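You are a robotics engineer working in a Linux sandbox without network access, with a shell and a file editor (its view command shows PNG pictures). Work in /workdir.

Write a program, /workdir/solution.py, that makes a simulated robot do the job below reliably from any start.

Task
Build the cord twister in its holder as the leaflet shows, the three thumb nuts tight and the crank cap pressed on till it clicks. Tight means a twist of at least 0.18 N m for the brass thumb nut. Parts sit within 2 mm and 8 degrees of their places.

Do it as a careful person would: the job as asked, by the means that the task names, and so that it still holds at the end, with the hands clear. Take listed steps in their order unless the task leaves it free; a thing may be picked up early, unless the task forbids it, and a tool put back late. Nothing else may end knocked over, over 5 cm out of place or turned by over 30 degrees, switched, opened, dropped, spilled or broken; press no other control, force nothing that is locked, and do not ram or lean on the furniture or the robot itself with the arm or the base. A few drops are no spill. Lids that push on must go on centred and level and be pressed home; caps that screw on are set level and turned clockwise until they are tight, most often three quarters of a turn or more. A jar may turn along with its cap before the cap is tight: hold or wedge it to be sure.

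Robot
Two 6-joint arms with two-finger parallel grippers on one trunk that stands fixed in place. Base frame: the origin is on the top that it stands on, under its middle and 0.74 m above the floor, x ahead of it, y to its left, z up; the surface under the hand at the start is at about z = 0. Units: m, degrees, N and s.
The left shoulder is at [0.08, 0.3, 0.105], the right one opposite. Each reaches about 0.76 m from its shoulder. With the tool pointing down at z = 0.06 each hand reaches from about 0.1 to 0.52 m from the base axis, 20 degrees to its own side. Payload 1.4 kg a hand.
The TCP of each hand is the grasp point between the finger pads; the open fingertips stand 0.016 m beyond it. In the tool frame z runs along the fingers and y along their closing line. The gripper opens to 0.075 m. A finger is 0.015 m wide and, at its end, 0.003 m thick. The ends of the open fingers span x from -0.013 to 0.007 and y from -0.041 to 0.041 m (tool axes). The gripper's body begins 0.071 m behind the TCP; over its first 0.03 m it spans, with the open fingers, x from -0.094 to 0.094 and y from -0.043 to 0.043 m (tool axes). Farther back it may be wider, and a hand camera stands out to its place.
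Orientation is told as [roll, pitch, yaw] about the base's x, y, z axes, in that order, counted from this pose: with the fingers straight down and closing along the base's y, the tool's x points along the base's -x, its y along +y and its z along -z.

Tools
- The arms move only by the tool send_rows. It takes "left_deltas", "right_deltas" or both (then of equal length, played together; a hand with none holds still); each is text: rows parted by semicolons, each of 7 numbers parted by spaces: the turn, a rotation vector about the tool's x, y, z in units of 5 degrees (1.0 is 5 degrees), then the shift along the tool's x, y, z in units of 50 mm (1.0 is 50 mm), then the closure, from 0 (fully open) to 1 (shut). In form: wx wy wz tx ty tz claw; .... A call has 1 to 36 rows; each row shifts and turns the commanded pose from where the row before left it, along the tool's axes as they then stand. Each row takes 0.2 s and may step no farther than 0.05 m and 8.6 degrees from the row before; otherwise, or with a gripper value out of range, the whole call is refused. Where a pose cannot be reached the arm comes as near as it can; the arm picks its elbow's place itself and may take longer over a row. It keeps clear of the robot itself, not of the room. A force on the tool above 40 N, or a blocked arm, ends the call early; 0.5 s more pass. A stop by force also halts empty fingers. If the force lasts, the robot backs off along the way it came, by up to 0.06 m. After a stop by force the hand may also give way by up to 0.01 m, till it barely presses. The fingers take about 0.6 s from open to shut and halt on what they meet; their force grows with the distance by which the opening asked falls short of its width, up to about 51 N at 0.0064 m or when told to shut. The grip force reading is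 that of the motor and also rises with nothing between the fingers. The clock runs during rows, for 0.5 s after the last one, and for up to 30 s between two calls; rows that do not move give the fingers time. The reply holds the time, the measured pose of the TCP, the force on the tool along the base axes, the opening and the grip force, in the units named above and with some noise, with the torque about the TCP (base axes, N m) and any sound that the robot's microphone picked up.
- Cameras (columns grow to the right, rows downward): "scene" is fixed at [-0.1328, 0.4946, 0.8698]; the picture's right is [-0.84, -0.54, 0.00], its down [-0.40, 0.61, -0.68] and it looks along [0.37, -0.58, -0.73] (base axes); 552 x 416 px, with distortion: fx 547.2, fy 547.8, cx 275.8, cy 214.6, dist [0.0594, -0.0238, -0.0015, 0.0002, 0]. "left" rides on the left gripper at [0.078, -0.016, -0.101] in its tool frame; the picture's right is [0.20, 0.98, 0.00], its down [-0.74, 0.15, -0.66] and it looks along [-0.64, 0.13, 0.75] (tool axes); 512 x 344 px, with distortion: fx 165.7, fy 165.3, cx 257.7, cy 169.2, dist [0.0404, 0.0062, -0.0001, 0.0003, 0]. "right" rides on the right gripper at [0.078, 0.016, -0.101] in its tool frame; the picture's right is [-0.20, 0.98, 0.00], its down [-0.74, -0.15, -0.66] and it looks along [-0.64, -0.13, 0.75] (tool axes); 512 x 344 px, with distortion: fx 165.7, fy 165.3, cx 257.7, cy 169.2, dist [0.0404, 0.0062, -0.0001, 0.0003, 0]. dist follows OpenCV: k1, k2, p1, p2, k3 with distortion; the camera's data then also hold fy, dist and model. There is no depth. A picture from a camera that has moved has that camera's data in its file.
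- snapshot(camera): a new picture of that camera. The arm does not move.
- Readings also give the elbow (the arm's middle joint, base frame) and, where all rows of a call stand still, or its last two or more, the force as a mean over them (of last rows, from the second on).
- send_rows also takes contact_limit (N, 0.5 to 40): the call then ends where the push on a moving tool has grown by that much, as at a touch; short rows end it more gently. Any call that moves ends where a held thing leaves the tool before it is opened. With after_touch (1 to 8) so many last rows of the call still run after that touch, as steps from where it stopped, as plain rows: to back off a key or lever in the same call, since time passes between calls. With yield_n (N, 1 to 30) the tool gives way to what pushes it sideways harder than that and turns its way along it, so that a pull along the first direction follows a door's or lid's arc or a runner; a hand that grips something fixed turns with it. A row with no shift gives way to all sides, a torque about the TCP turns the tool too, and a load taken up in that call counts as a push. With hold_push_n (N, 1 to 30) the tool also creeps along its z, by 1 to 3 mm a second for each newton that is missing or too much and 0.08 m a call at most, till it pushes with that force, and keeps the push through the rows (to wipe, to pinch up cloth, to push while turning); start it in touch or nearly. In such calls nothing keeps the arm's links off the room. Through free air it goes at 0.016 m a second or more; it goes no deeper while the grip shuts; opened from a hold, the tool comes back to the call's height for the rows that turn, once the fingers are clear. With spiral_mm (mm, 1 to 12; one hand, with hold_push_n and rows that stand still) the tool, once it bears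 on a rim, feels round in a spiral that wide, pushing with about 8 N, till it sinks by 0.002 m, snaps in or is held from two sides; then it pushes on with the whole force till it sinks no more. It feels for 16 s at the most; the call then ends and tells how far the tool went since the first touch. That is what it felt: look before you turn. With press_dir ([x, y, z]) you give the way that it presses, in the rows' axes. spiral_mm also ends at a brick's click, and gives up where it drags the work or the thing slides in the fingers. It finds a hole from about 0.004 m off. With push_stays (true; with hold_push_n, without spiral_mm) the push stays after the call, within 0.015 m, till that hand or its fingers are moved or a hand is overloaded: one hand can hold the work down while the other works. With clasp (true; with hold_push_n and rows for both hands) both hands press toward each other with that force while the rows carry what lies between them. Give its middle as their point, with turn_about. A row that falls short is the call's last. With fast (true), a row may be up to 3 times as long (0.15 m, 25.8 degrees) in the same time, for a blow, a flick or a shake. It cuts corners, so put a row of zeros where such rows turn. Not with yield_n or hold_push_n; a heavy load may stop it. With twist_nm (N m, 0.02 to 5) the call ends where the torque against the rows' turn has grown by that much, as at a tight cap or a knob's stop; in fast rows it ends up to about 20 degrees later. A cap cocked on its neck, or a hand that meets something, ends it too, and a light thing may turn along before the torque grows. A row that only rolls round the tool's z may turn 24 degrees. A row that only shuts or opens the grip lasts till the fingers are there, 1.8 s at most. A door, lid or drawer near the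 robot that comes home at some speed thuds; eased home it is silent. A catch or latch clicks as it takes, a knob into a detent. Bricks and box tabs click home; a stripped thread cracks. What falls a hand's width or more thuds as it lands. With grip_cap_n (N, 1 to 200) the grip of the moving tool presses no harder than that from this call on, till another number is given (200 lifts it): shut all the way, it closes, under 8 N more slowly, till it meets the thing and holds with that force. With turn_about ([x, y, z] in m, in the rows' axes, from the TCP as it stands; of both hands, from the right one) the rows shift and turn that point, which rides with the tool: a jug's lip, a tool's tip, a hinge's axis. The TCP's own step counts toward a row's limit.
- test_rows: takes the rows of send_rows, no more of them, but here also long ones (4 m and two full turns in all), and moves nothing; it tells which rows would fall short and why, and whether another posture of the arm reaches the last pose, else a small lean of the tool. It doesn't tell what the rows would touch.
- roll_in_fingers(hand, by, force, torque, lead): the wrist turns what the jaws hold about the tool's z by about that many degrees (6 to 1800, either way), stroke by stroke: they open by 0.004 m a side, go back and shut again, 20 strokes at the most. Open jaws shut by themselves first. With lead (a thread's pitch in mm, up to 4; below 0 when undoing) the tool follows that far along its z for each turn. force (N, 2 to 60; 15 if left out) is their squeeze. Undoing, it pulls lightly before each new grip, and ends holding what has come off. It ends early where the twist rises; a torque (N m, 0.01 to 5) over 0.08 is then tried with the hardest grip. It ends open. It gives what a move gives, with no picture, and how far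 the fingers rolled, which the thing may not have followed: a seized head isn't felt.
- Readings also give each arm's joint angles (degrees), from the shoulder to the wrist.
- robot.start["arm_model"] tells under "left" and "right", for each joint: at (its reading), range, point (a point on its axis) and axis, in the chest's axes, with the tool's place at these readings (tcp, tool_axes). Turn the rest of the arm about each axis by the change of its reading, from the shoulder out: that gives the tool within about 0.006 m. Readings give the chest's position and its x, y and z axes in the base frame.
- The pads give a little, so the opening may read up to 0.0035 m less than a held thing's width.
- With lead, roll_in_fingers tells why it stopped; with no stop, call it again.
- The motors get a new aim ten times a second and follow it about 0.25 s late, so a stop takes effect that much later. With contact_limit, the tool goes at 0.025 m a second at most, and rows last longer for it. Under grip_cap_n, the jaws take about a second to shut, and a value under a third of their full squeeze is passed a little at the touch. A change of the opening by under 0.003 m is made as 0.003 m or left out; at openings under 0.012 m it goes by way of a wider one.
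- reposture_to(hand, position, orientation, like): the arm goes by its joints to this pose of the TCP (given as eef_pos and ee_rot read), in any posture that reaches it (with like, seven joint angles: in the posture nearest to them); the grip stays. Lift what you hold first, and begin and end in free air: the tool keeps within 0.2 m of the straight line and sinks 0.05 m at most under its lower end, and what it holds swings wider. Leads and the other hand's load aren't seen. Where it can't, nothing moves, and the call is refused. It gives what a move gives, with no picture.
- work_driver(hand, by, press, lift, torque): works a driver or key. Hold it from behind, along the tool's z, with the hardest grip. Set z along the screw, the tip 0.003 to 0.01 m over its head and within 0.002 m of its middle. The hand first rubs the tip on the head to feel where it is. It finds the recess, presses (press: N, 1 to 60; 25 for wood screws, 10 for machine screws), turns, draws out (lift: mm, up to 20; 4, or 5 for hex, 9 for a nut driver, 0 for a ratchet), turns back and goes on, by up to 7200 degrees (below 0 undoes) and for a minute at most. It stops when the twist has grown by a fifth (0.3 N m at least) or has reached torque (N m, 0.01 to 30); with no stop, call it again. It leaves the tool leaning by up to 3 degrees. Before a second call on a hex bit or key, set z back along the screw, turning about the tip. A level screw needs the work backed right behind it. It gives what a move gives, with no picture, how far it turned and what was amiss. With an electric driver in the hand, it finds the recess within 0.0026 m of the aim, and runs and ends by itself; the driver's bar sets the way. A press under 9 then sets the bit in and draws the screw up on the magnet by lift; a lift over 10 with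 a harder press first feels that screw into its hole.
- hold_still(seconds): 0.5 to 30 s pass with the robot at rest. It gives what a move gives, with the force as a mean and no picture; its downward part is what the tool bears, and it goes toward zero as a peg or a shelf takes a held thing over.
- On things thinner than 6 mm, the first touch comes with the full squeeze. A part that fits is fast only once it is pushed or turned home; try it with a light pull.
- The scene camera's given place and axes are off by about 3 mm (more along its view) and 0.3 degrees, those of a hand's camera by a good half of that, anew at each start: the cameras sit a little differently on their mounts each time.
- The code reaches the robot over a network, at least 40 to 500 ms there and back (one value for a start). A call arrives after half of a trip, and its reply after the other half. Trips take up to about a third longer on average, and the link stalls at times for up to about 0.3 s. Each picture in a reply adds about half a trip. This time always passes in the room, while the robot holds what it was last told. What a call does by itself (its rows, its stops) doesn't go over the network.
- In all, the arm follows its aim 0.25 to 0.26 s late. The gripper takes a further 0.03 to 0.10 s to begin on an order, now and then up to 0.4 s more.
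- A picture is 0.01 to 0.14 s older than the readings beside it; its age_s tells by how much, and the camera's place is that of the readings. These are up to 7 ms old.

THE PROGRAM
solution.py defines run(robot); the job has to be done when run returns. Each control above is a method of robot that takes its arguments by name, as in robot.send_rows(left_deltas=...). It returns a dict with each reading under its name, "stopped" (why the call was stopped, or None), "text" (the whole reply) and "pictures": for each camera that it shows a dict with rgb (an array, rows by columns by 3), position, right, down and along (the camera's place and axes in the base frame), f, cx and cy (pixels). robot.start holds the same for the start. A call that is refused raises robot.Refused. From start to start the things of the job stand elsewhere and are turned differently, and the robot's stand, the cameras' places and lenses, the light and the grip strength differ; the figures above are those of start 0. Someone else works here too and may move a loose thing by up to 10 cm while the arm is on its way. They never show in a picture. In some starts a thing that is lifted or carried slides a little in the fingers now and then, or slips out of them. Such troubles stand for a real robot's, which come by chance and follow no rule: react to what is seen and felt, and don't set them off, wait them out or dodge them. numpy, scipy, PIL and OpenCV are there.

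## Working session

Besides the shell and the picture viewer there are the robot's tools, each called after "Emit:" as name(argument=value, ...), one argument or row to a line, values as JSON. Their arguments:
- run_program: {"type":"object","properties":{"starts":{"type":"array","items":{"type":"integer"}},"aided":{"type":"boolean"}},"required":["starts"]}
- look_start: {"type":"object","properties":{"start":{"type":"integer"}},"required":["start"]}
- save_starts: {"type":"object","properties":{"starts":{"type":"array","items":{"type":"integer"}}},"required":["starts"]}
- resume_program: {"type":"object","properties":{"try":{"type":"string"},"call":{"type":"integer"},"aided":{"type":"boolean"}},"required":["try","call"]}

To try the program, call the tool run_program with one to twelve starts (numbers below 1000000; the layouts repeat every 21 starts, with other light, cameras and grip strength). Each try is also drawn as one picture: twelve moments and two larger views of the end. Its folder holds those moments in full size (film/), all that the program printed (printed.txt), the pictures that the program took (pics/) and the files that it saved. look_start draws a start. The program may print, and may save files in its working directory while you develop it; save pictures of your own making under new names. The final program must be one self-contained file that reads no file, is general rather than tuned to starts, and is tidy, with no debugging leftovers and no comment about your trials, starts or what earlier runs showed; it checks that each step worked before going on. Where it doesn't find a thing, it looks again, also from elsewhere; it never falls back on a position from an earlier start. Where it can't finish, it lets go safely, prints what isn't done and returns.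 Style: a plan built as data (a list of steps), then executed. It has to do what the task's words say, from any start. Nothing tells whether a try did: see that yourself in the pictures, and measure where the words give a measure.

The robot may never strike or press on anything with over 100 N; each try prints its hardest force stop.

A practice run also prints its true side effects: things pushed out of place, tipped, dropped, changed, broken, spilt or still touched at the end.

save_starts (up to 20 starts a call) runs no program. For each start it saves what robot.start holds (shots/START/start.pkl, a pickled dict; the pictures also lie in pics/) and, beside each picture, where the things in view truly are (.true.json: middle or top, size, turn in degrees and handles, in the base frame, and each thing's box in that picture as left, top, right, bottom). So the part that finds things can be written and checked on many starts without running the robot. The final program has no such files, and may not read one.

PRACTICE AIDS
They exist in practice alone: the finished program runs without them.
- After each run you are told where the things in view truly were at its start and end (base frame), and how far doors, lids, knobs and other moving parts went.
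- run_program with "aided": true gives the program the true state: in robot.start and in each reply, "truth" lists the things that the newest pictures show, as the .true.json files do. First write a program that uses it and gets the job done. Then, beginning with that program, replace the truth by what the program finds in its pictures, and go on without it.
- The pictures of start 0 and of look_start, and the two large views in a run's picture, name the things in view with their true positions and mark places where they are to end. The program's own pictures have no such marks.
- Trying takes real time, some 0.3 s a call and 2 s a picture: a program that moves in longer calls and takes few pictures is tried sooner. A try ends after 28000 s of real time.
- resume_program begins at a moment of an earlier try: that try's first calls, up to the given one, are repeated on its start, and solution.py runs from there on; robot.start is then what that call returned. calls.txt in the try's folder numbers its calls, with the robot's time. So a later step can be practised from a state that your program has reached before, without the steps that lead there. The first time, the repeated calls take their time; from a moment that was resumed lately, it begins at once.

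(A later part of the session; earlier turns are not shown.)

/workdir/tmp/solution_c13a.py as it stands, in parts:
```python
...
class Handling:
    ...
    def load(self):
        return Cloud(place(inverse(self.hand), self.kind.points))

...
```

View /workdir/runs/049_start140/film.png

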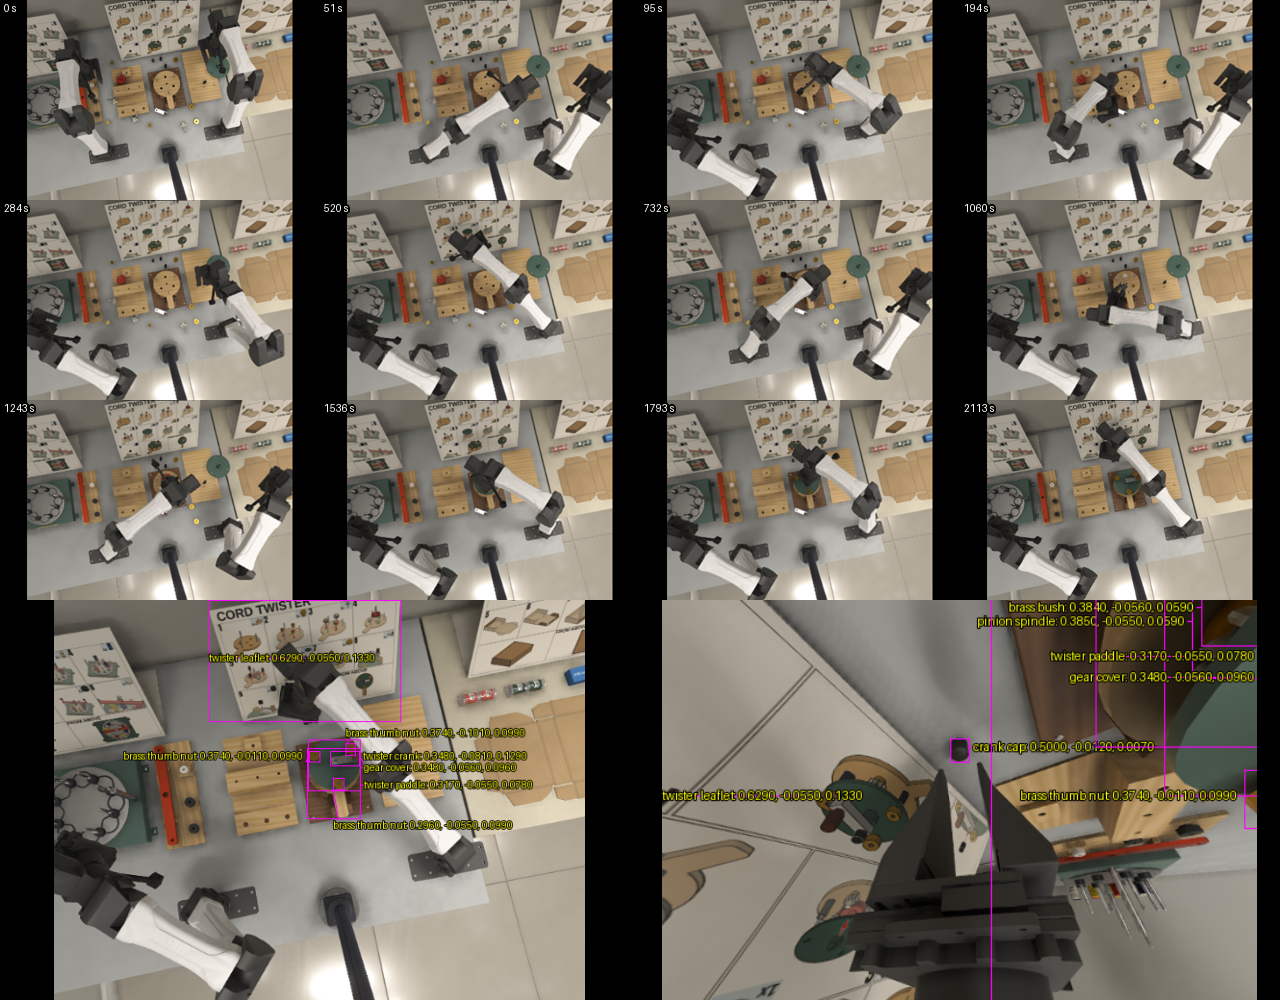

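```bash
cd /workdir; cat > tmp/tail_pics.py <<'E'
import glob,json,os,re,sys
import numpy as np
d=sys.argv[1]; n=int(sys.argv[2])
fs=sorted(glob.glob(d+'/pics/*.json'),key=lambda f:int(os.path.basename(f).split('_')[0]))
calls=[l.split() for l in open(d+'/calls.txt')]
snaps=[c for c in calls if c[-1]=='snapshot']
print(len(fs),len(snaps))
for f,c in list(zip(fs[::-1],snaps[::-1]))[:n][::-1]:
    j=json.load(open(f))
    print(c[0],c[1],os.path.basename(f),np.round(j['position'],3),np.round(j['along'],2))
E
python3 tmp/tail_pics.py runs/049_start140 14; tail -40 runs/049_start140/calls.txt | awk '{printf "%s:%s:%s ", $1,$2,substr($4,1,4)} END {print ""}'; cat src/m_bench.py
```

```text
283 280
825 1556.8 881_right.json [ 0.374 -0.114  0.214] [-0.03  0.83 -0.55]
890 1693.2 947_right.json [ 0.322 -0.094  0.217] [ 0.42  0.73 -0.54]
895 1700.5 952_right.json [ 0.424 -0.18   0.225] [-0.42  0.63 -0.65]
1009 1881.8 1068_right.json [ 0.387 -0.195  0.232] [-0.09  0.76 -0.64]
1014 1888.5 1074_right.json [ 0.368 -0.129  0.213] [-0.59  0.58 -0.56]
1118 2060.5 1179_right.json [ 0.324 -0.159  0.219] [-0.2   0.82 -0.54]
1123 2068.6 1184_right.json [ 0.108 -0.065  0.115] [ 0.75  0.59 -0.31]
1132 2080.4 1193_right.json [ 0.326 -0.178  0.246] [ 0.2   0.84 -0.51]
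1134 2082.1 1195_right.json [ 0.321 -0.176  0.232] [ 0.21  0.84 -0.51]
1136 2083.4 1197_right.json [ 0.319 -0.174  0.229] [ 0.2   0.84 -0.51]
1138 2086.0 1199_right.json [ 0.318 -0.174  0.222] [ 0.2   0.83 -0.52]
1141 2089.3 1202_right.json [ 0.318 -0.174  0.217] [ 0.21  0.83 -0.51]
1149 2105.7 1211_right.json [ 0.318 -0.174  0.204] [ 0.2   0.83 -0.51]
1153 2109.7 1215_right.json [ 0.322 -0.181  0.245] [ 0.21  0.84 -0.5 ]
1115:2057.9:send 1116:2059.2:send 1117:2060.4:send 1118:2060.5:snap 1119:2065.7:send 1120:2066.6:send 1121:2067.7:send 1122:2068.5:send 1123:2068.6:snap 1124:2070.0:send 1125:2071.2:send 1126:2072.0:send 1127:2072.8:send 1128:2073.6:send 1129:2074.6:send 1130:2076.0:send 1131:2080.3:send 1132:2080.4:snap 1133:2082.0:send 1134:2082.1:snap 1135:2083.3:send 1136:2083.4:snap 1137:2085.9:send 1138:2086.0:snap 1139:2087.8:send 1140:2089.2:send 1141:2089.3:snap 1142:2091.5:send 1143:2093.5:send 1144:2095.5:send 1145:2097.6:send 1146:2101.8:send 1147:2103.4:send 1148:2105.6:send 1149:2105.7:snap 1150:2107.0:send 1151:2108.0:send 1152:2109.6:send 1153:2109.7:snap 1154:2113.2:send 


# ---------------------------------------------------------------- the bench

SURVEY = {
    "right": ((-14, -24, 116, 80, 8, 46), (-26, 10, 88, 78, -10, 100), (-66, -24, 116, 72, 8, 98),
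              (22, -2, 106, 48, -6, 110), (46, 30, 64, 78, -14, 112), (56, -26, 116, 72, 2, -56),
              (46, 34, 52, 80, 8, -12), (-24, -8, 118, 82, 34, -74), (-58, 38, 58, 70, 40, -80),
              (-40, 24, 74, 78, 20, -90), (-8, 16, 76, 80, -4, -112), (-22, 14, 80, 82, -4, -50),
              (-4, -18, 112, 78, -8, -40)),
    "left": ((-70, 46, 34, 82, 6, -82), (-64, -32, 120, 70, 2, 62), (-34, 10, 84, 82, 10, 114),
             (-28, 40, 56, 76, -42, 108), (-56, -20, 112, 74, -2, 24), (-30, 8, 88, 74, -4, -18),
             (-40, -8, 106, 74, 10, -58), (-28, 14, 84, 70, 16, -104), (-34, 4, 102, 40, 10, -108),
             (-52, 38, 58, 76, 32, -114), (-80, 24, 68, 82, 0, -94))}


SURE, LIKELY, FAINT = 0.64, 0.47, 0.3
TOPPLING = 112  # degrees of tilt at which an upended bush or pinion is let go so that it settles on its side


class Bench:
    """The two arms and all that is known of what stands on the table."""

    def __init__(self, robot):
        self.arms = [Arm(robot, side) for side in ("right", "left")]
        self.random = np.random.default_rng(0)
        self.origin, self.paddle, self.rack = WORLD, None, None
        self.room, self.supports, self.parts, self.views = [], [TABLE], [], []
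        self.failed_grasps, self.last_seen = [], []

    def other(self, arm):
        return self.arms[arm is self.arms[0]]

    @property
    def free_arms(self):
        return [arm for arm in self.arms if not arm.held]

    def loose(self, kind=None):
        return [part for part in self.parts if not part.seated and part.kind in ((kind,) if kind else KINDS)]

    def missing(self):
        """The kinds of which too few parts have been recognised well."""
        return [kind for kind in KINDS if sum(part.kind is kind and part.score >= LIKELY for part in self.parts) < kind.count]

    def solids(self, without=None):
        """All that stands on the table, with the arms that hold something; without a given part and the arm that holds it."""
        things = [part.solids for part in self.parts if part is not without]
        things += [arm.solids() for arm in self.arms if arm.held and arm.held is not without]
        return np.array(sum(things, self.room + self.supports))

    def obstacles(self, arm):
        """What an arm must keep clear of; while parts are missing, also the space that they might take."""
        unknown = [block(WORLD, (0, 900), (-900, 900), (0, 45))] if self.missing() else []
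        if DRIVE in self.missing() or PINION in self.missing():
            unknown.append(block(self.origin, (-200, 200), (80, 480), (0, 90)))
        return np.array([*self.solids(arm.held), *unknown])

    def park(self, arm):
        if not arm.held and arm.effort(arm.parked) > 0.15:
            arm.travel(arm.parked, np.r_[self.obstacles(arm), self.other(arm).solids()])

    def go(self, arm, q, load=None, rest=1):
        """Moves an arm to joint positions, with the other one out of its way."""
        self.park(self.other(arm))
        arm.travel(q, np.r_[self.obstacles(arm), self.other(arm).solids()], load, rest)

    def look(self, arm):
        view = arm.look()
        view.arm_solids = np.array(self.other(arm).solids())
        return view

    def look_at(self, target, distance, elevations, unlike=(), along=None, arms=None, part=None):
        """Takes a picture of a point, or of a part there: from a side other than those of the given views, or along an axis."""
        choices, hiding = [], self.solids(part)[signed_distance(self.solids(part), target) > 3 * MM]
        for arm in arms or self.free_arms:
            q, eyes = arm.viewpoints(target, (distance, distance + 0.09), elevations)
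            sights = unit(eyes - target)
            cost = 0.25 * arm.effort(q) + 8 * norm(eyes - target) + 0.6 * (arm.effort(arm.parked) < 0.1)
            cost += sum(3 * ramp(angle_between(sights, view.eye - target), 70 * DEG, 0) ** 2 for view in unlike)
            cost += 0 if along is None else 5 * (1 - np.abs(sights @ along))
            solids = self.obstacles(arm)
            for some in np.array_split(np.argsort(cost), 1 + len(cost) // 32):
                clear = [k for k in some[arm.clearance(q[some], solids) > 14 * MM] if in_sight(hiding, eyes[k], target[None], 6 * MM)[0]]
                if clear:
                    choices.append((cost[clear[0]], arm, q[clear[0]]))
                    break
        if not choices:
            return []
        _, arm, q = min(choices, key=lambda choice: choice[0])
        self.go(arm, q, rest=2)
        return [self.look(arm)]

    def look_around(self, target, distance, *elevations):
        """Takes pictures of a point from different sides, one for each range of elevations."""
        views = []
        for some in elevations:
            views += self.look_at(target, distance, some, views)
        return views

    def survey(self):
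        """Looks over the table with both hands, finds the paddle and the boards, and learns where the arms truly are."""
        for arm in self.arms:
            arm.follow([arm.q - (0, 14 * DEG, 0, 0, 0, 0), arm.parked])
        for arm in self.arms:
            for q in np.radians(SURVEY[arm.side]):
                arm.follow([q], rest=2)
                self.views.append(self.look(arm))
            arm.follow([arm.parked])
        self.find_origin()
        for arm in self.arms:
            close = []
            for elevations in ((55, 85), (35, 55), (25, 40), (45, 70), (25, 45)):
                close += self.look_at(place(self.origin, DECK * MM * UP), 0.11, elevations, close, arms=[arm])
            self.views += close
        self.anchor(Survey(self.arms, self.views), (2, 1.5, 1, 0.7, 0.6, 0.5, 0.4))
        self.find_boards()

    def find_origin(self):
        survey = Survey(self.arms, self.views)
        survey.adjust((8, 6, 4, 3, 2, 1.5, 1, 0.7))
        self.origin, match = find_paddle(self.views)
        if match < 0.5:
            raise Unfinished("the paddle was not found in its holder")
        survey.carry(pose(position=-self.origin[2, 3] * UP))
        self.origin[2, 3] = 0
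        for tolerances in ((3, 2, 2), (1.5, 1), (1, 0.7)):
            self.anchor(survey, tolerances)
        self.lay_out()

    def lay_out(self):
        self.room = room_solids(self.origin, find_leaflet(self.views, self.origin))
        self.supports = [TABLE] + holder_solids(self.origin)

    def anchor(self, survey, tolerances):
        """Ties the views to the paddle's edges, then turns the whole solution so that the arms' feet are where they belong."""
        solids = PADDLE.solids(self.origin)
        survey.adjust(tolerances, lambda view, tolerance: paddle_equations(view, self.origin, solids, tolerance))
        right, left = (arm.foot + arm.errors[6:9] for arm in self.arms)
        motion = pose(position=BASE_X * EX) @ inverse(flat_pose(*(right + left)[:2] / 2, math.atan2(right[0] - left[0], left[1] - right[1])))
        survey.carry(motion)
        self.origin = motion @ self.origin
        self.paddle = Part(PADDLE, self.origin, seated=True)
        self.parts = [self.paddle]

    def find_boards(self):
        """Learns each camera's colour cast from the grey table, and finds the loose boards beside the holder."""
        ground = level_grid((0.12, 0.2), (-0.35, 0.2), 6 * MM).reshape(-1, 3)
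        for arm in self.arms:
            shown = [(view, view.project(ground[view.local(ground)[:, 2] > 0])) for view in self.views if view.arm is arm]
            colours = np.concatenate([sample(view.rgb, pixels[view.shows(pixels)]) for view, pixels in shown])
            arm.tint = np.median(colours / colours[:, 1:2].clip(1), 0)
        self.lay_out()
        for kind in (TRAY, RACK):
            views = nearest_views(self.views, place(self.origin, kind.heart + 0.06 * UP), self.solids(), 12)
            self.rack = fit_edges(kind, self.origin, views, self.solids(), (8, 8, 6, 4, 3, 2, 1.5, 1), spread((20, 20, 0.05), (0.05, 0.05, 8)))[0]
            self.supports += kind.solids(self.rack)

    def admit(self, part):
        """Takes a found part into stock, unless it is known already or there are enough better ones of its kind."""
        alike = [other for other in self.parts if other.kind.lead.colour == part.kind.lead.colour]
        if part.score > FAINT and all(signed_distance(other.solids, part.heart).min() > MM for other in alike):
            self.parts.append(part)
            if sum(other.kind is part.kind for other in self.parts) > part.kind.count:
                self.parts.remove(min(self.loose(part.kind), key=lambda other: other.score))

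    def search(self, views):
        """Finds missing parts in some views, and looks closely at the doubtful finds."""
        def wanted():
            return {kind.lead.colour for kind in self.missing()}

        bearers = self.supports + [solid for part in self.parts if part.seated for solid in part.solids]
        leads = colour_leads(views, lying_places(self.origin, self.solids(), bearers), sorted(wanted()), self.solids()) if wanted() else []
        for vote, colour, point in leads:
            if colour in wanted() and vote > 0.2 and all(signed_distance(part.solids, point).min() > 4 * MM for part in self.parts):
                self.admit(identify(colour, point, views, self.solids()))
        for part in sorted(self.loose(), key=lambda part: part.heart[1]):
            if part.score < LIKELY and part in self.parts and not part.inspected:
                self.inspect(part, views)

    def inspect(self, part, views=()):
        """Looks at a part from close by and recognises it anew. Gives what was found, if anything."""
        close, found = [], part
        for heights in (((55, 88), (30, 55)), ((25, 45), (40, 70))):
            for elevations in heights:
                along = found.frame[:3, 2] if found.kind is CAP and elevations is heights[0] else None
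                elevations = elevations if along is None else (25, 88)
                close += self.look_at(part.heart, 0.09 + 1.2 * part.kind.size, elevations, close, along, part=part)
            found = identify(part.kind.lead.colour, part.heart, [*close, *views], self.solids(part))
            if found.score > SURE or found.score < FAINT / 2:
                break
        self.parts.remove(part)
        found.inspected = True
        if found.score > (FAINT + LIKELY) / 2:
            self.admit(found)
        if part.kind in self.missing() and part.score >= LIKELY:
            self.last_seen.append(part.heart)
        return found if found in self.parts else None

    def seek_near(self):
        """Looks for parts around the places from which they have gone."""
        for place_seen in self.last_seen[:]:
            self.last_seen.pop(0)
            if self.missing():
                self.search(self.look_around(place_seen * (1, 1, 0) + 0.09 * UP, 0.15, (65, 88), (45, 88), (45, 88), (35, 70)))

    def seek(self, kinds):
        """Looks for missing parts all over the table, first where it has been seen least."""
        spots = list(place(self.origin, level_grid((-0.22, 0.24), (-0.3, 0.31), 0.15, 20 * MM)).reshape(-1, 3))
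        while spots and set(kinds) & set(self.missing()):
            seen = [sum(norm(view.eye - spot) ** -2 for view in nearest_views(self.views, spot, self.solids(), 4)) for spot in spots]
            self.search(self.look_around(spots.pop(np.argmin(seen)), 0.17, *[(35, 85)] * 3))

    def resting_places(self, part, more_tilts=(), count=260):
        """Frames in which a part could be put down: on free table or, if small, on the rack's high step."""
        kind, random, solids = part.kind, self.random, self.solids(part)
        upended = [180] + [TOPPLING] * 2 * (kind in (BUSH, PINION)) if part.frame[2, 2] < -0.7 else []
        tilts = [tilt for tilt in kind.rests if tilt < 180] + upended + [90] * (90 in kind.rests) + list(more_tilts)
        turns = axis_turn(2, random.uniform(0, 2 * math.pi, count)) @ axis_turn(1, np.radians(random.choice(tilts, count)))
        spots = place(self.origin, random.uniform((-0.22, -0.28, 0), (-0.13, 0.32, 0), (count, 3)))
        if kind.size < 0.02:
            spots[::3] = place(self.rack, random.choice(RACK_SPOTS, len(spots[::3])) * MM)
        frames = pose(turns, spots - turns @ kind.middle)
        frames[:, 2, 3] += spots[:, 2] - place(frames, kind.points)[..., 2].min(1)
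        around = signed_distance(solids, place(frames, kind.middle))
        around[signed_distance(solids, spots - MM * UP) < 0] = np.inf
        return frames[around.min(1) > kind.size + 12 * MM]
```

```bash
cd /workdir; cat src/i_see.py
```

```text
# ---------------------------------------------------------------- seeing the parts

FINE = (2.5, 1.6, 1, 0.7, 0.5)


def ramp(value, zero, one):
    return np.clip((value - zero) / (one - zero), 0, 1)


def likeness(rgb, white):
    """How much colours look like each of the parts' colours, from 0 to 1."""
    red, green, blue = np.moveaxis(rgb / white.astype(np.float32) + 0.03, -1, 0)
    warm, yellow = np.log(red / green), np.log(green / blue)
    tan, lime = yellow + warm, yellow - warm
    return np.stack([ramp(yellow, 0.45, 0.7) * ramp(lime, 0.2, 0.35) * ramp(green, 0.08, 0.16),
                     ramp(green + 0.5 * tan.clip(0), 0.82, 0.22) * ramp(tan, 0.75, 0.45) * ramp(lime, 0.25, 0.15),
                     ramp(tan, 0.05, 0.11) * ramp(tan, 0.42, 0.3) * ramp(green, 0.3, 0.45) * ramp(lime, -0.04, 0.01),
                     ramp(warm, 0.55, 0.8), ramp(warm, -0.05, -0.13),
                     ramp(warm, 0.24, 0.38) * ramp(warm, 0.7, 0.55) * ramp(lime, 0.2, 0.08) * ramp(green, 0.75, 0.5),
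                     ramp(tan, 0.15, 0.35) * ramp(lime, 0, 0.06), 0 * green], -1)


def edge_favour(view, sides):
    """Prefers edges that have the model's colours on the right sides."""
    rows, (left_colour, right_colour) = np.arange(len(sides)), sides.T

    def favour(left, right):
        change = likeness(left, view.white) - likeness(right, view.white)
        seen = np.maximum(change[rows, :, left_colour], -change[rows, :, right_colour])
        result = 0.15 + 0.85 * ramp(seen, 0.05, 0.5)
        result[((sides == STEEL) | (sides < 0)).all(1)] = 0.9
        result[(left_colour == right_colour) & (left_colour != STEEL)] = 0.6
        darker = ramp(right.sum(-1) / (left.sum(-1) + 1), 0.95, 0.7)
        return np.where(right_colour[:, None] == HOLE, darker, result)
    return favour


def teeth_equations(kind, frame, view, points, tangents, outward):
    """Like edge_equations for a gear's rim, which lies where its colour is used up on average."""
    sight, radial = points - place(inverse(frame), view.eye), unit(points * (1, 1, 0))
    normals = unit(np.cross(sight, tangents)) * outward[:, None]
    smear = np.ptp(kind.lead.z) * np.abs(dot(sight, np.cross(UP, radial))) / (np.abs(sight[:, 2]) + 1e-6)
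    inset = (2.4 * np.clip(1 - smear / 4.5, 0.2, 1) - 1.5) * dot(radial, normals)
    pixels = view.project(place(frame, points[:, None] + normals[:, None] * np.arange(-4, 4.1, 0.8)[:, None] * MM))
    rgb = sample(view.rgb, pixels)
    like, faded = likeness(rgb, view.white)[..., kind.lead.colour], 0.4 * norm(sight) / MM / view.focal[0]
    if kind.lead.colour == RED:
        warm = np.log((rgb[..., 0] + 4) / (rgb[..., 1] + 4))
        like, faded = ramp(warm, warm[:, -2:].mean(1, keepdims=True).clip(None, 0.4), max(np.median(warm[:, :2]), 0.6)), 1.7 * faded
    misses = (like.mean(1) - 0.5) * 8.8 + inset + faded
    support = view.shows(pixels).all(1) * np.clip(like[:, :2].mean(1) - like[:, -2:].mean(1), 0.05, 1)
    weight = np.sqrt(support) / 0.9
    return normals @ frame[:3, :3].T / MM * weight[:, None], misses * weight, support / (1 + (misses / 3) ** 2)


def part_equations(kind, frame, view, solids, tolerance):
    """Edge equations of a part in a view, the points they hold for, and how much edge was found and sought."""
    local, tangents, sides = kind.outline(place(inverse(frame), view.eye))
    points, outward = place(frame, local), (sides[:, 0] >= 0) * 1.0 - (sides[:, 1] >= 0)
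    toothed = (norm(local[:, :2]) > (kind.lead.radius - 2) * MM) & (kind.lead.teeth > 0)
    seen = view.shows(view.project(points)) & (view.local(points)[:, 2] > 0.02) & in_sight(view.blocks(solids), view.eye, points, 1.5 * MM)
    plain, toothed = np.flatnonzero(seen & ~toothed), np.flatnonzero(seen & toothed & (outward != 0))
    found = [edge_equations(view, points[plain], tangents[plain] @ frame[:3, :3].T, tolerance, edge_favour(view, sides[plain]))]
    if len(toothed):
        found.append(teeth_equations(kind, frame, view, local[toothed], tangents[toothed], outward[toothed]))
    (rows, misses, support), used = joined(found), np.r_[plain, toothed]
    outward[toothed] = 1
    weight = np.where(sides[used, 0] == sides[used, 1], 0.4, 1.0) * np.where((sides[used, 1] == HOLE) & (not kind.round), 1.5, 1)
    swell = outward[used] * norm(rows) * view.local(points[used])[:, 2] / view.focal[0]
    found = support @ weight ** 2 + 0.25 * (~seen).sum(), weight @ weight + (~seen).sum()
    return np.c_[rows, swell] * weight[:, None], misses * weight, points[used], np.array(found)


def spread(shift, angle):
    return np.diag(np.r_[np.broadcast_to(shift, 3) * MM, np.broadcast_to(angle, 3) * DEG] ** 2)


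def fit_edges(kind, frame, views, solids, tolerances, doubt=spread(8, 25)):
    """Moves a part until its edges lie on those in the views.

    Gives its frame, the share of its edges that were found, and the covariance of its heart's pose. Blur makes
    outlines swell or shrink a little, and several views never quite agree, so both are fitted too.
    """
    start = heart = frame @ pose(position=kind.heart)
    hold = np.diag(np.r_[np.full(7, 0.6 if kind.lead.teeth else 0.3), np.full(3 * len(views), 0.6 * MM if len(views) > 1 else 1e-6)] ** -2)
    hold[:6, :6] = np.linalg.inv(doubt)
    shifts = np.zeros((len(views), 3))
    for tolerance in tolerances:
        firm, push, found = hold.copy(), hold @ np.r_[difference(start, heart), 0, -shifts.ravel()], np.array([0, 1e-9])
        for k, view in enumerate(views):
            seen_at = shifted(heart, shifts[k]) @ pose(position=-kind.heart)
            rows, misses, points, share = part_equations(kind, seen_at, view, solids, tolerance)
            own = np.kron(np.eye(len(views))[k], rows[:, :3])
            rows = np.c_[rows[:, :3], np.cross(points - heart[:3, 3], rows[:, :3]), rows[:, 3], own]
            firm, push, found = firm + rows.T @ rows, push + rows.T @ misses, found + share
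        step = np.linalg.solve(firm, push)
        heart, shifts = nudged(heart, step[:6]), shifts + step[7:].reshape(-1, 3)
    return heart @ pose(position=-kind.heart), found[0] / found[1], np.linalg.inv(firm)[:6, :6]


def register(view, paddle, parts, solids):
    """Corrects where a view was taken from by the edges of the paddle and of the parts on it."""
    told, hold = view.pose, np.linalg.inv(2 * view.arm.doubt(view.q))
    for tolerance in (2.5, 1.6, 1, 0.6, 0.5):
        equations = [paddle_equations(view, paddle, view.blocks(solids), tolerance)]
        for part in parts:
            rows, misses, points, _ = part_equations(part.kind, part.frame, view, solids, tolerance)
            equations.append((np.c_[-rows[:, :3], np.cross(rows[:, :3], points - view.eye)], misses))
        rows, misses = joined(equations)
        view.pose = nudged(view.pose, np.linalg.solve(hold + rows.T @ rows, hold @ difference(told, view.pose) + rows.T @ misses))


def colour_patch(view, middle, radius, colour, solids):
    """Points across the line of sight, how far each is hidden, and how much it has a colour that the rim has not."""
    steps = np.linspace(-1, 1, 21)
    across = np.stack(np.meshgrid(steps, steps, 0), -1).reshape(-1, 3)
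    points = middle + radius * across @ shortest_turn(UP, middle - view.eye).T
    pixels, cover = view.project(points), first_hits(view.blocks(solids), view.eye, points).min(1)
    seen = view.shows(pixels) & (norm(across) < 1.05) & (cover > 1 - radius / norm(middle - view.eye))
    like, rim = likeness(sample(view.rgb, pixels[seen]), view.white)[:, colour], norm(across[seen]) > 0.85
    if rim.sum() > 8:
        floor = np.median(like[rim])
        like = ramp((like - floor) / max(np.percentile(like, 92) - floor, 0.3), 0.2, 0.6)
    return points[seen], cover[seen], like


def colour_overlap(kind, frames, views, solids):
    """For each frame, how well the part would cover just the patch of its colour in the views."""
    pieces, both, either = carried(kind.bulk, frames), np.zeros(len(frames)), 1e-9
    for view in views:
        points, cover, like = colour_patch(view, place(frames, kind.heart).mean(0), kind.girth, kind.lead.colour, solids)
        hits = first_hits(pieces, view.eye, points).reshape(len(points), *pieces.shape[:2])
        met, own = hits.min(2) < cover[:, None] + 0.015, kind.colours[hits.argmin(2)] == kind.lead.colour
        both, either = both + like @ (met & own), either + (met & own).sum(0) + like @ ~met
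    return both / either


def nearest_views(views, point, solids, count):
    """The closest views that show a point."""
    showing = [view for view in views if view.local(point)[2] > 0.03 and view.shows(view.project(point), 8)
               and in_sight(view.blocks(solids), view.eye, point[None], 4 * MM)[0]]
    return sorted(showing, key=lambda view: norm(view.eye - point))[:count]


def colour_votes(views, points, colours, solids, reach=0.4):
    """For each point, how much the views that show it agree that a patch of each colour is there."""
    total, count = np.zeros((len(points), len(colours))), np.zeros(len(points))
    for view in views:
        like = likeness(cv2.GaussianBlur(view.rgb.astype(np.float32), (0, 0), 0.8), view.white)
        like[..., CREAM] = cv2.erode(like[..., CREAM], np.ones((3, 3), np.uint8))
        for colour in (BLACK, CREAM, BROWN):
            like[..., colour] = cv2.morphologyEx(like[..., colour], cv2.MORPH_TOPHAT, np.ones((41, 41), np.uint8))
        coarse = np.stack(np.meshgrid(*(np.arange(0, size + 5, 5) for size in view.size)), -1)
        free = first_hits(view.blocks(solids), view.eye, view.eye + view.rays(coarse).reshape(-1, 3)).min(1).clip(0, 1)
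        near = np.flatnonzero((norm(points - view.eye) < reach) & (view.local(points)[:, 2] > 0.03))
        pixels, distance = view.project(points[near]), norm(points[near] - view.eye)
        weight = view.shows(pixels) * (distance < sample(free.reshape(coarse.shape[:2]), pixels / 5)) * np.minimum(1, 0.25 / distance) ** 3
        total[near] += weight[:, None] * sample(cv2.GaussianBlur(like, (0, 0), 1.5)[..., colours], pixels).reshape(len(near), len(colours))
        count[near] += weight
    return total / (count[:, None] + 1)


def colour_middle(point, colour, radius, views, solids):
    """Draws a point to the middle of the patches of a colour around it."""
    for _ in range(3):
        firm, push = 0.05 * np.eye(3), np.zeros(3)
        for view in views:
            points, _, like = colour_patch(view, point, radius, colour, solids)
            weight, sight = (len(points) / 350) ** 4 * min(1, like.sum() / 60), unit(point - view.eye)
            firm += weight * (np.eye(3) - np.outer(sight, sight))
            push += weight * like @ (points - point) / (like.sum() + 1e-6)
        point = point + np.linalg.solve(firm, push)
    return point


def tilt_of(frame):
    return angle_between(frame[:3, 2], UP)


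def postures(kind):
    """Ways in which a kind of part may lie about, in families that differ only by their heading."""
    tilts = [axis_turn(1, tilt * DEG) for tilt in kind.rests + kind.leans]
    tilts += [axis_turn(0, roll * DEG) for roll in (90, -90) if kind is CRANK]
    count = 25 if kind in (CRANK, PINION, COVER) else 12
    return [spins(1 if kind.round and abs(tilt[2, 2]) > 0.999 else count)[:, :3, :3] @ tilt for tilt in tilts]


def at_rest(kind, frame, solids):
    """The nearest frame in which a part would lie freely on the flat thing under it."""
    heart, axis = place(frame, kind.heart), frame[:3, 2]
    tilt = min(np.radians(kind.rests), key=lambda rest: abs(rest - tilt_of(frame)))
    rotation = shortest_turn(axis, math.cos(tilt) * UP + math.sin(tilt) * unit(axis * (1, 1, 0) + 1e-9 * EX)) @ frame[:3, :3]
    rested = pose(rotation, heart - rotation @ kind.heart)
    lowest = place(rested, kind.points)[:, 2].min()
    above = heart * (1, 1, 0) + max(heart[2] + 10 * MM, 20 * MM) * UP
    return shifted(rested, (above[2] - min(first_hits(solids, above, above[None] - UP).min(), above[2]) - lowest) * UP)


def turned_to_holes(frame, views, solids):
    """The cover's frame, turned to where the views show its three stud holes if they show them clearly."""
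    angles, total, count = np.arange(-60, 300) * DEG, 0, 0.5
    rings = place(frame, (np.array([52, 45, 59])[:, None, None] * heading(angles + 60 * DEG) + COVER.lead.z[1] * UP) * MM)
    for view in views:
        pixels = view.project(rings)
        seen = view.shows(pixels).all(0) & in_sight(np.r_[view.blocks(solids), COVER.solids(frame)], view.eye, rings[0], 1.5 * MM)
        weight = seen * np.minimum(1, 0.15 / norm(rings[0] - view.eye)) ** 2
        on, inner, outer = np.log(sample(view.rgb, pixels) + 8.0)
        contrast = np.minimum(np.minimum(norm(on - inner), norm(on - outer)), 0.3)
        total, count = total + (weight * contrast).reshape(3, -1).sum(0), count + weight.reshape(3, -1).sum(0)
    marks = ndimage.uniform_filter1d(total / count, 7, mode="wrap")
    return frame @ flat_pose(0, 0, angles[marks.argmax()]) if marks.max() > 2.5 * np.median(marks) + 0.01 else frame


def appraised(kind, frame, views, solids, tolerances, doubt=spread(8, 25)):
    """A loose part fitted to the views, with a score for its edges, its colours and its resting on something."""
    frame, edges, _ = fit_edges(kind, frame, views, solids, tolerances, doubt)
    gaps = signed_distance(solids, place(frame, kind.points)).min(1)
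    gap = gaps.min()
    if kind in (BUSH, PINION, DRIVE) and tilt_of(frame) < 15 * DEG:
        gap = min(abs(gap), abs(gaps[kind.points[:, 2] >= kind.stem].min()))
    overlap = colour_overlap(kind, frame[None], views, solids)[0]
    return Part(kind, frame, (edges + overlap) / 2 * (0.4 + 0.6 * ramp(abs(gap), 9 * MM, MM)))


def settled(kind, frame, views, solids):
    """Fits of a loose part from a first guess: a free one and, if that is near a position of rest, one in that position."""
    fits = [appraised(kind, frame, views, solids, (2.5, 2, 1.5, 1, 0.6))]
    rested = at_rest(kind, fits[0].frame, solids)
    if angle_between(rested[:3, 2], fits[0].frame[:3, 2]) < 20 * DEG:
        fits.append(appraised(kind, rested, views, solids, (2, 1.5, 1, 0.6), spread((3, 3, 0.05), (0.05, 0.05, 10))))
        fits[1].score += 0.02
    return fits


def recognise(kind, point, views, solids, tries=4):
    """The best fit of a kind of part to the patch of its colour at a point."""
    fits = [Part(kind, pose(position=point - kind.heart), 0)]
    if len(views) < 2:
        return fits[0]
    if kind is COVER:
        rested = at_rest(kind, pose(position=point), solids)
        point = place(fit_edges(kind, rested, views, solids, (8, 6, 4, 2.5), spread((20, 20, 2), 2))[0], kind.heart)
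    else:
        point = colour_middle(point, kind.lead.colour, kind.girth, views, solids)
    guesses = []
    for turns in postures(kind):
        frames = pose(turns, point - turns @ kind.heart)
        rough = colour_overlap(kind, frames, views[:4], solids)
        guesses += [(rough[k], frames[k]) for k in np.argsort(-rough)[:None if kind.size > 0.025 else 1] if rough[k] > 0.2]
    guesses.sort(key=lambda guess: -guess[0])
    if kind.size > 0.025:
        quick = [(rough, *fit_edges(kind, frame, views[:3], solids, (3, 1.5), spread(2, 10))) for rough, frame in guesses]
        guesses = sorted(((rough / 4 + edges, frame) for rough, frame, edges, _ in quick), key=lambda guess: -guess[0])
    for _, frame in guesses[:tries]:
        fits += settled(kind, frame, views, solids)
    best = max(fits, key=lambda fit: fit.score)
    if kind in (BUSH, NUT) and best.score > 0.3:
        fits += settled(kind, best.frame @ pose(TOOL_DOWN, 2 * kind.heart), views, solids)
    return max(fits, key=lambda fit: fit.score)


def open_end(frame, views, solids):
    """Above zero if the views show the cap's hole at the lower end of its frame, below zero if at the upper."""
    total = 0
    for height, outward in ((0, -1), (CAP.height, 1)):
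        middle = place(frame, height * UP)
        for view in views:
            facing = outward * frame[:3, 2] @ unit(view.eye - middle)
            rings = [view.project(place(frame, circle(radius * MM, 16, height * UP)[0])) for radius in (0.6, 1.6, 5.3)]
            if facing > 0.45 and view.shows(rings[2]).all() and in_sight(view.blocks(solids), view.eye, middle[None], MM)[0]:
                inner, rim = np.mean(sample(view.rgb, np.array(rings[:2]))), np.median(sample(view.rgb, rings[2]))
                total -= outward * facing * np.clip(math.log((rim + 5) / (inner + 5)) - 0.15, -0.15, 0.3) * min(1, 0.15 / norm(view.eye - middle)) ** 2
    return total


def identify(colour, point, views, solids):
    """The part of a colour that best explains what the views show at a point."""
    views = nearest_views(views, point, solids, 6)
    part = max((recognise(kind, point, views, solids) for kind in KINDS if kind.lead.colour == colour), key=lambda part: part.score)
    if part.kind is CAP and open_end(part.frame, views, solids) < 0:
        part.frame = part.frame @ pose(TOOL_DOWN, CAP.height * UP)
    if part.kind is COVER and part.score:
        part = appraised(COVER, turned_to_holes(part.frame, views, solids), views, solids, FINE, spread(1, 1))
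    return part


def colour_leads(views, points, colours, solids, most=12):
    """The points at which the views agree best on each colour: (vote, colour, point), best first."""
    leads = []
    for colour, votes in zip(colours, colour_votes(views, points, colours, solids).T):
        radius = min(kind.girth for kind in KINDS if kind.lead.colour == colour)
        for _ in range(most):
            vote, point = votes.max(), points[votes.argmax()]
            if vote < 0.08:
                break
            peak = norm(points - point) < radius
            for _ in range(4):
                point = np.average(points, 0, (norm(points - point) < radius) * ramp(votes, 0.6 * vote, vote) + 1e-12)
            leads.append((vote, colour, point))
            votes[peak | (norm((points - point) * (1, 1, 0.5)) < radius + 5 * MM)] = 0
    return sorted(leads, key=lambda lead: -lead[0])


def lying_places(frame, solids, supports):
    """A grid of the points at which the heart of a loose part may be."""
    grid = place(frame, level_grid((-0.29, 0.3), (-0.37, 0.355), 4 * MM)).reshape(-1, 3)
    layers = (grid + height * MM * UP for height in range(6, 125, 6))
    near = (layer[signed_distance(supports, layer).min(1) < 31 * MM] for layer in layers)
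    return np.concatenate([layer[signed_distance(solids, layer).min(1) > 3 * MM] for layer in near])


def tooth_phase(kind, frame, views, solids):
    """The angle of one of a gear's teeth in its frame, and how clearly the teeth were seen."""
    gear, angles = kind.lead, np.arange(0, 2 * math.pi, 2 * math.pi / kind.lead.teeth / 12)
    total = 0
    for view in views:
        for inset in (1.0, 1.8, 2.6):
            points = place(frame, (heading(angles) * (gear.radius - inset) + gear.z[1] * UP) * MM)
            pixels = view.project(points)
            seen = (view.shows(pixels) & in_sight(np.r_[view.blocks(solids), kind.solids(frame)], view.eye, points, MM)).reshape(-1, 12).all(1)
            red, green, blue = np.log(sample(view.rgb, pixels) + 8).T
            waves = ((red - green if gear.colour == RED else 2 * blue - red) * np.exp(1j * gear.teeth * angles)).reshape(-1, 12).sum(1)
            total += (waves / (np.abs(waves) + 0.1))[seen].sum()
    return np.angle(total) / gear.teeth, abs(total) / (3 * gear.teeth * len(views))
```

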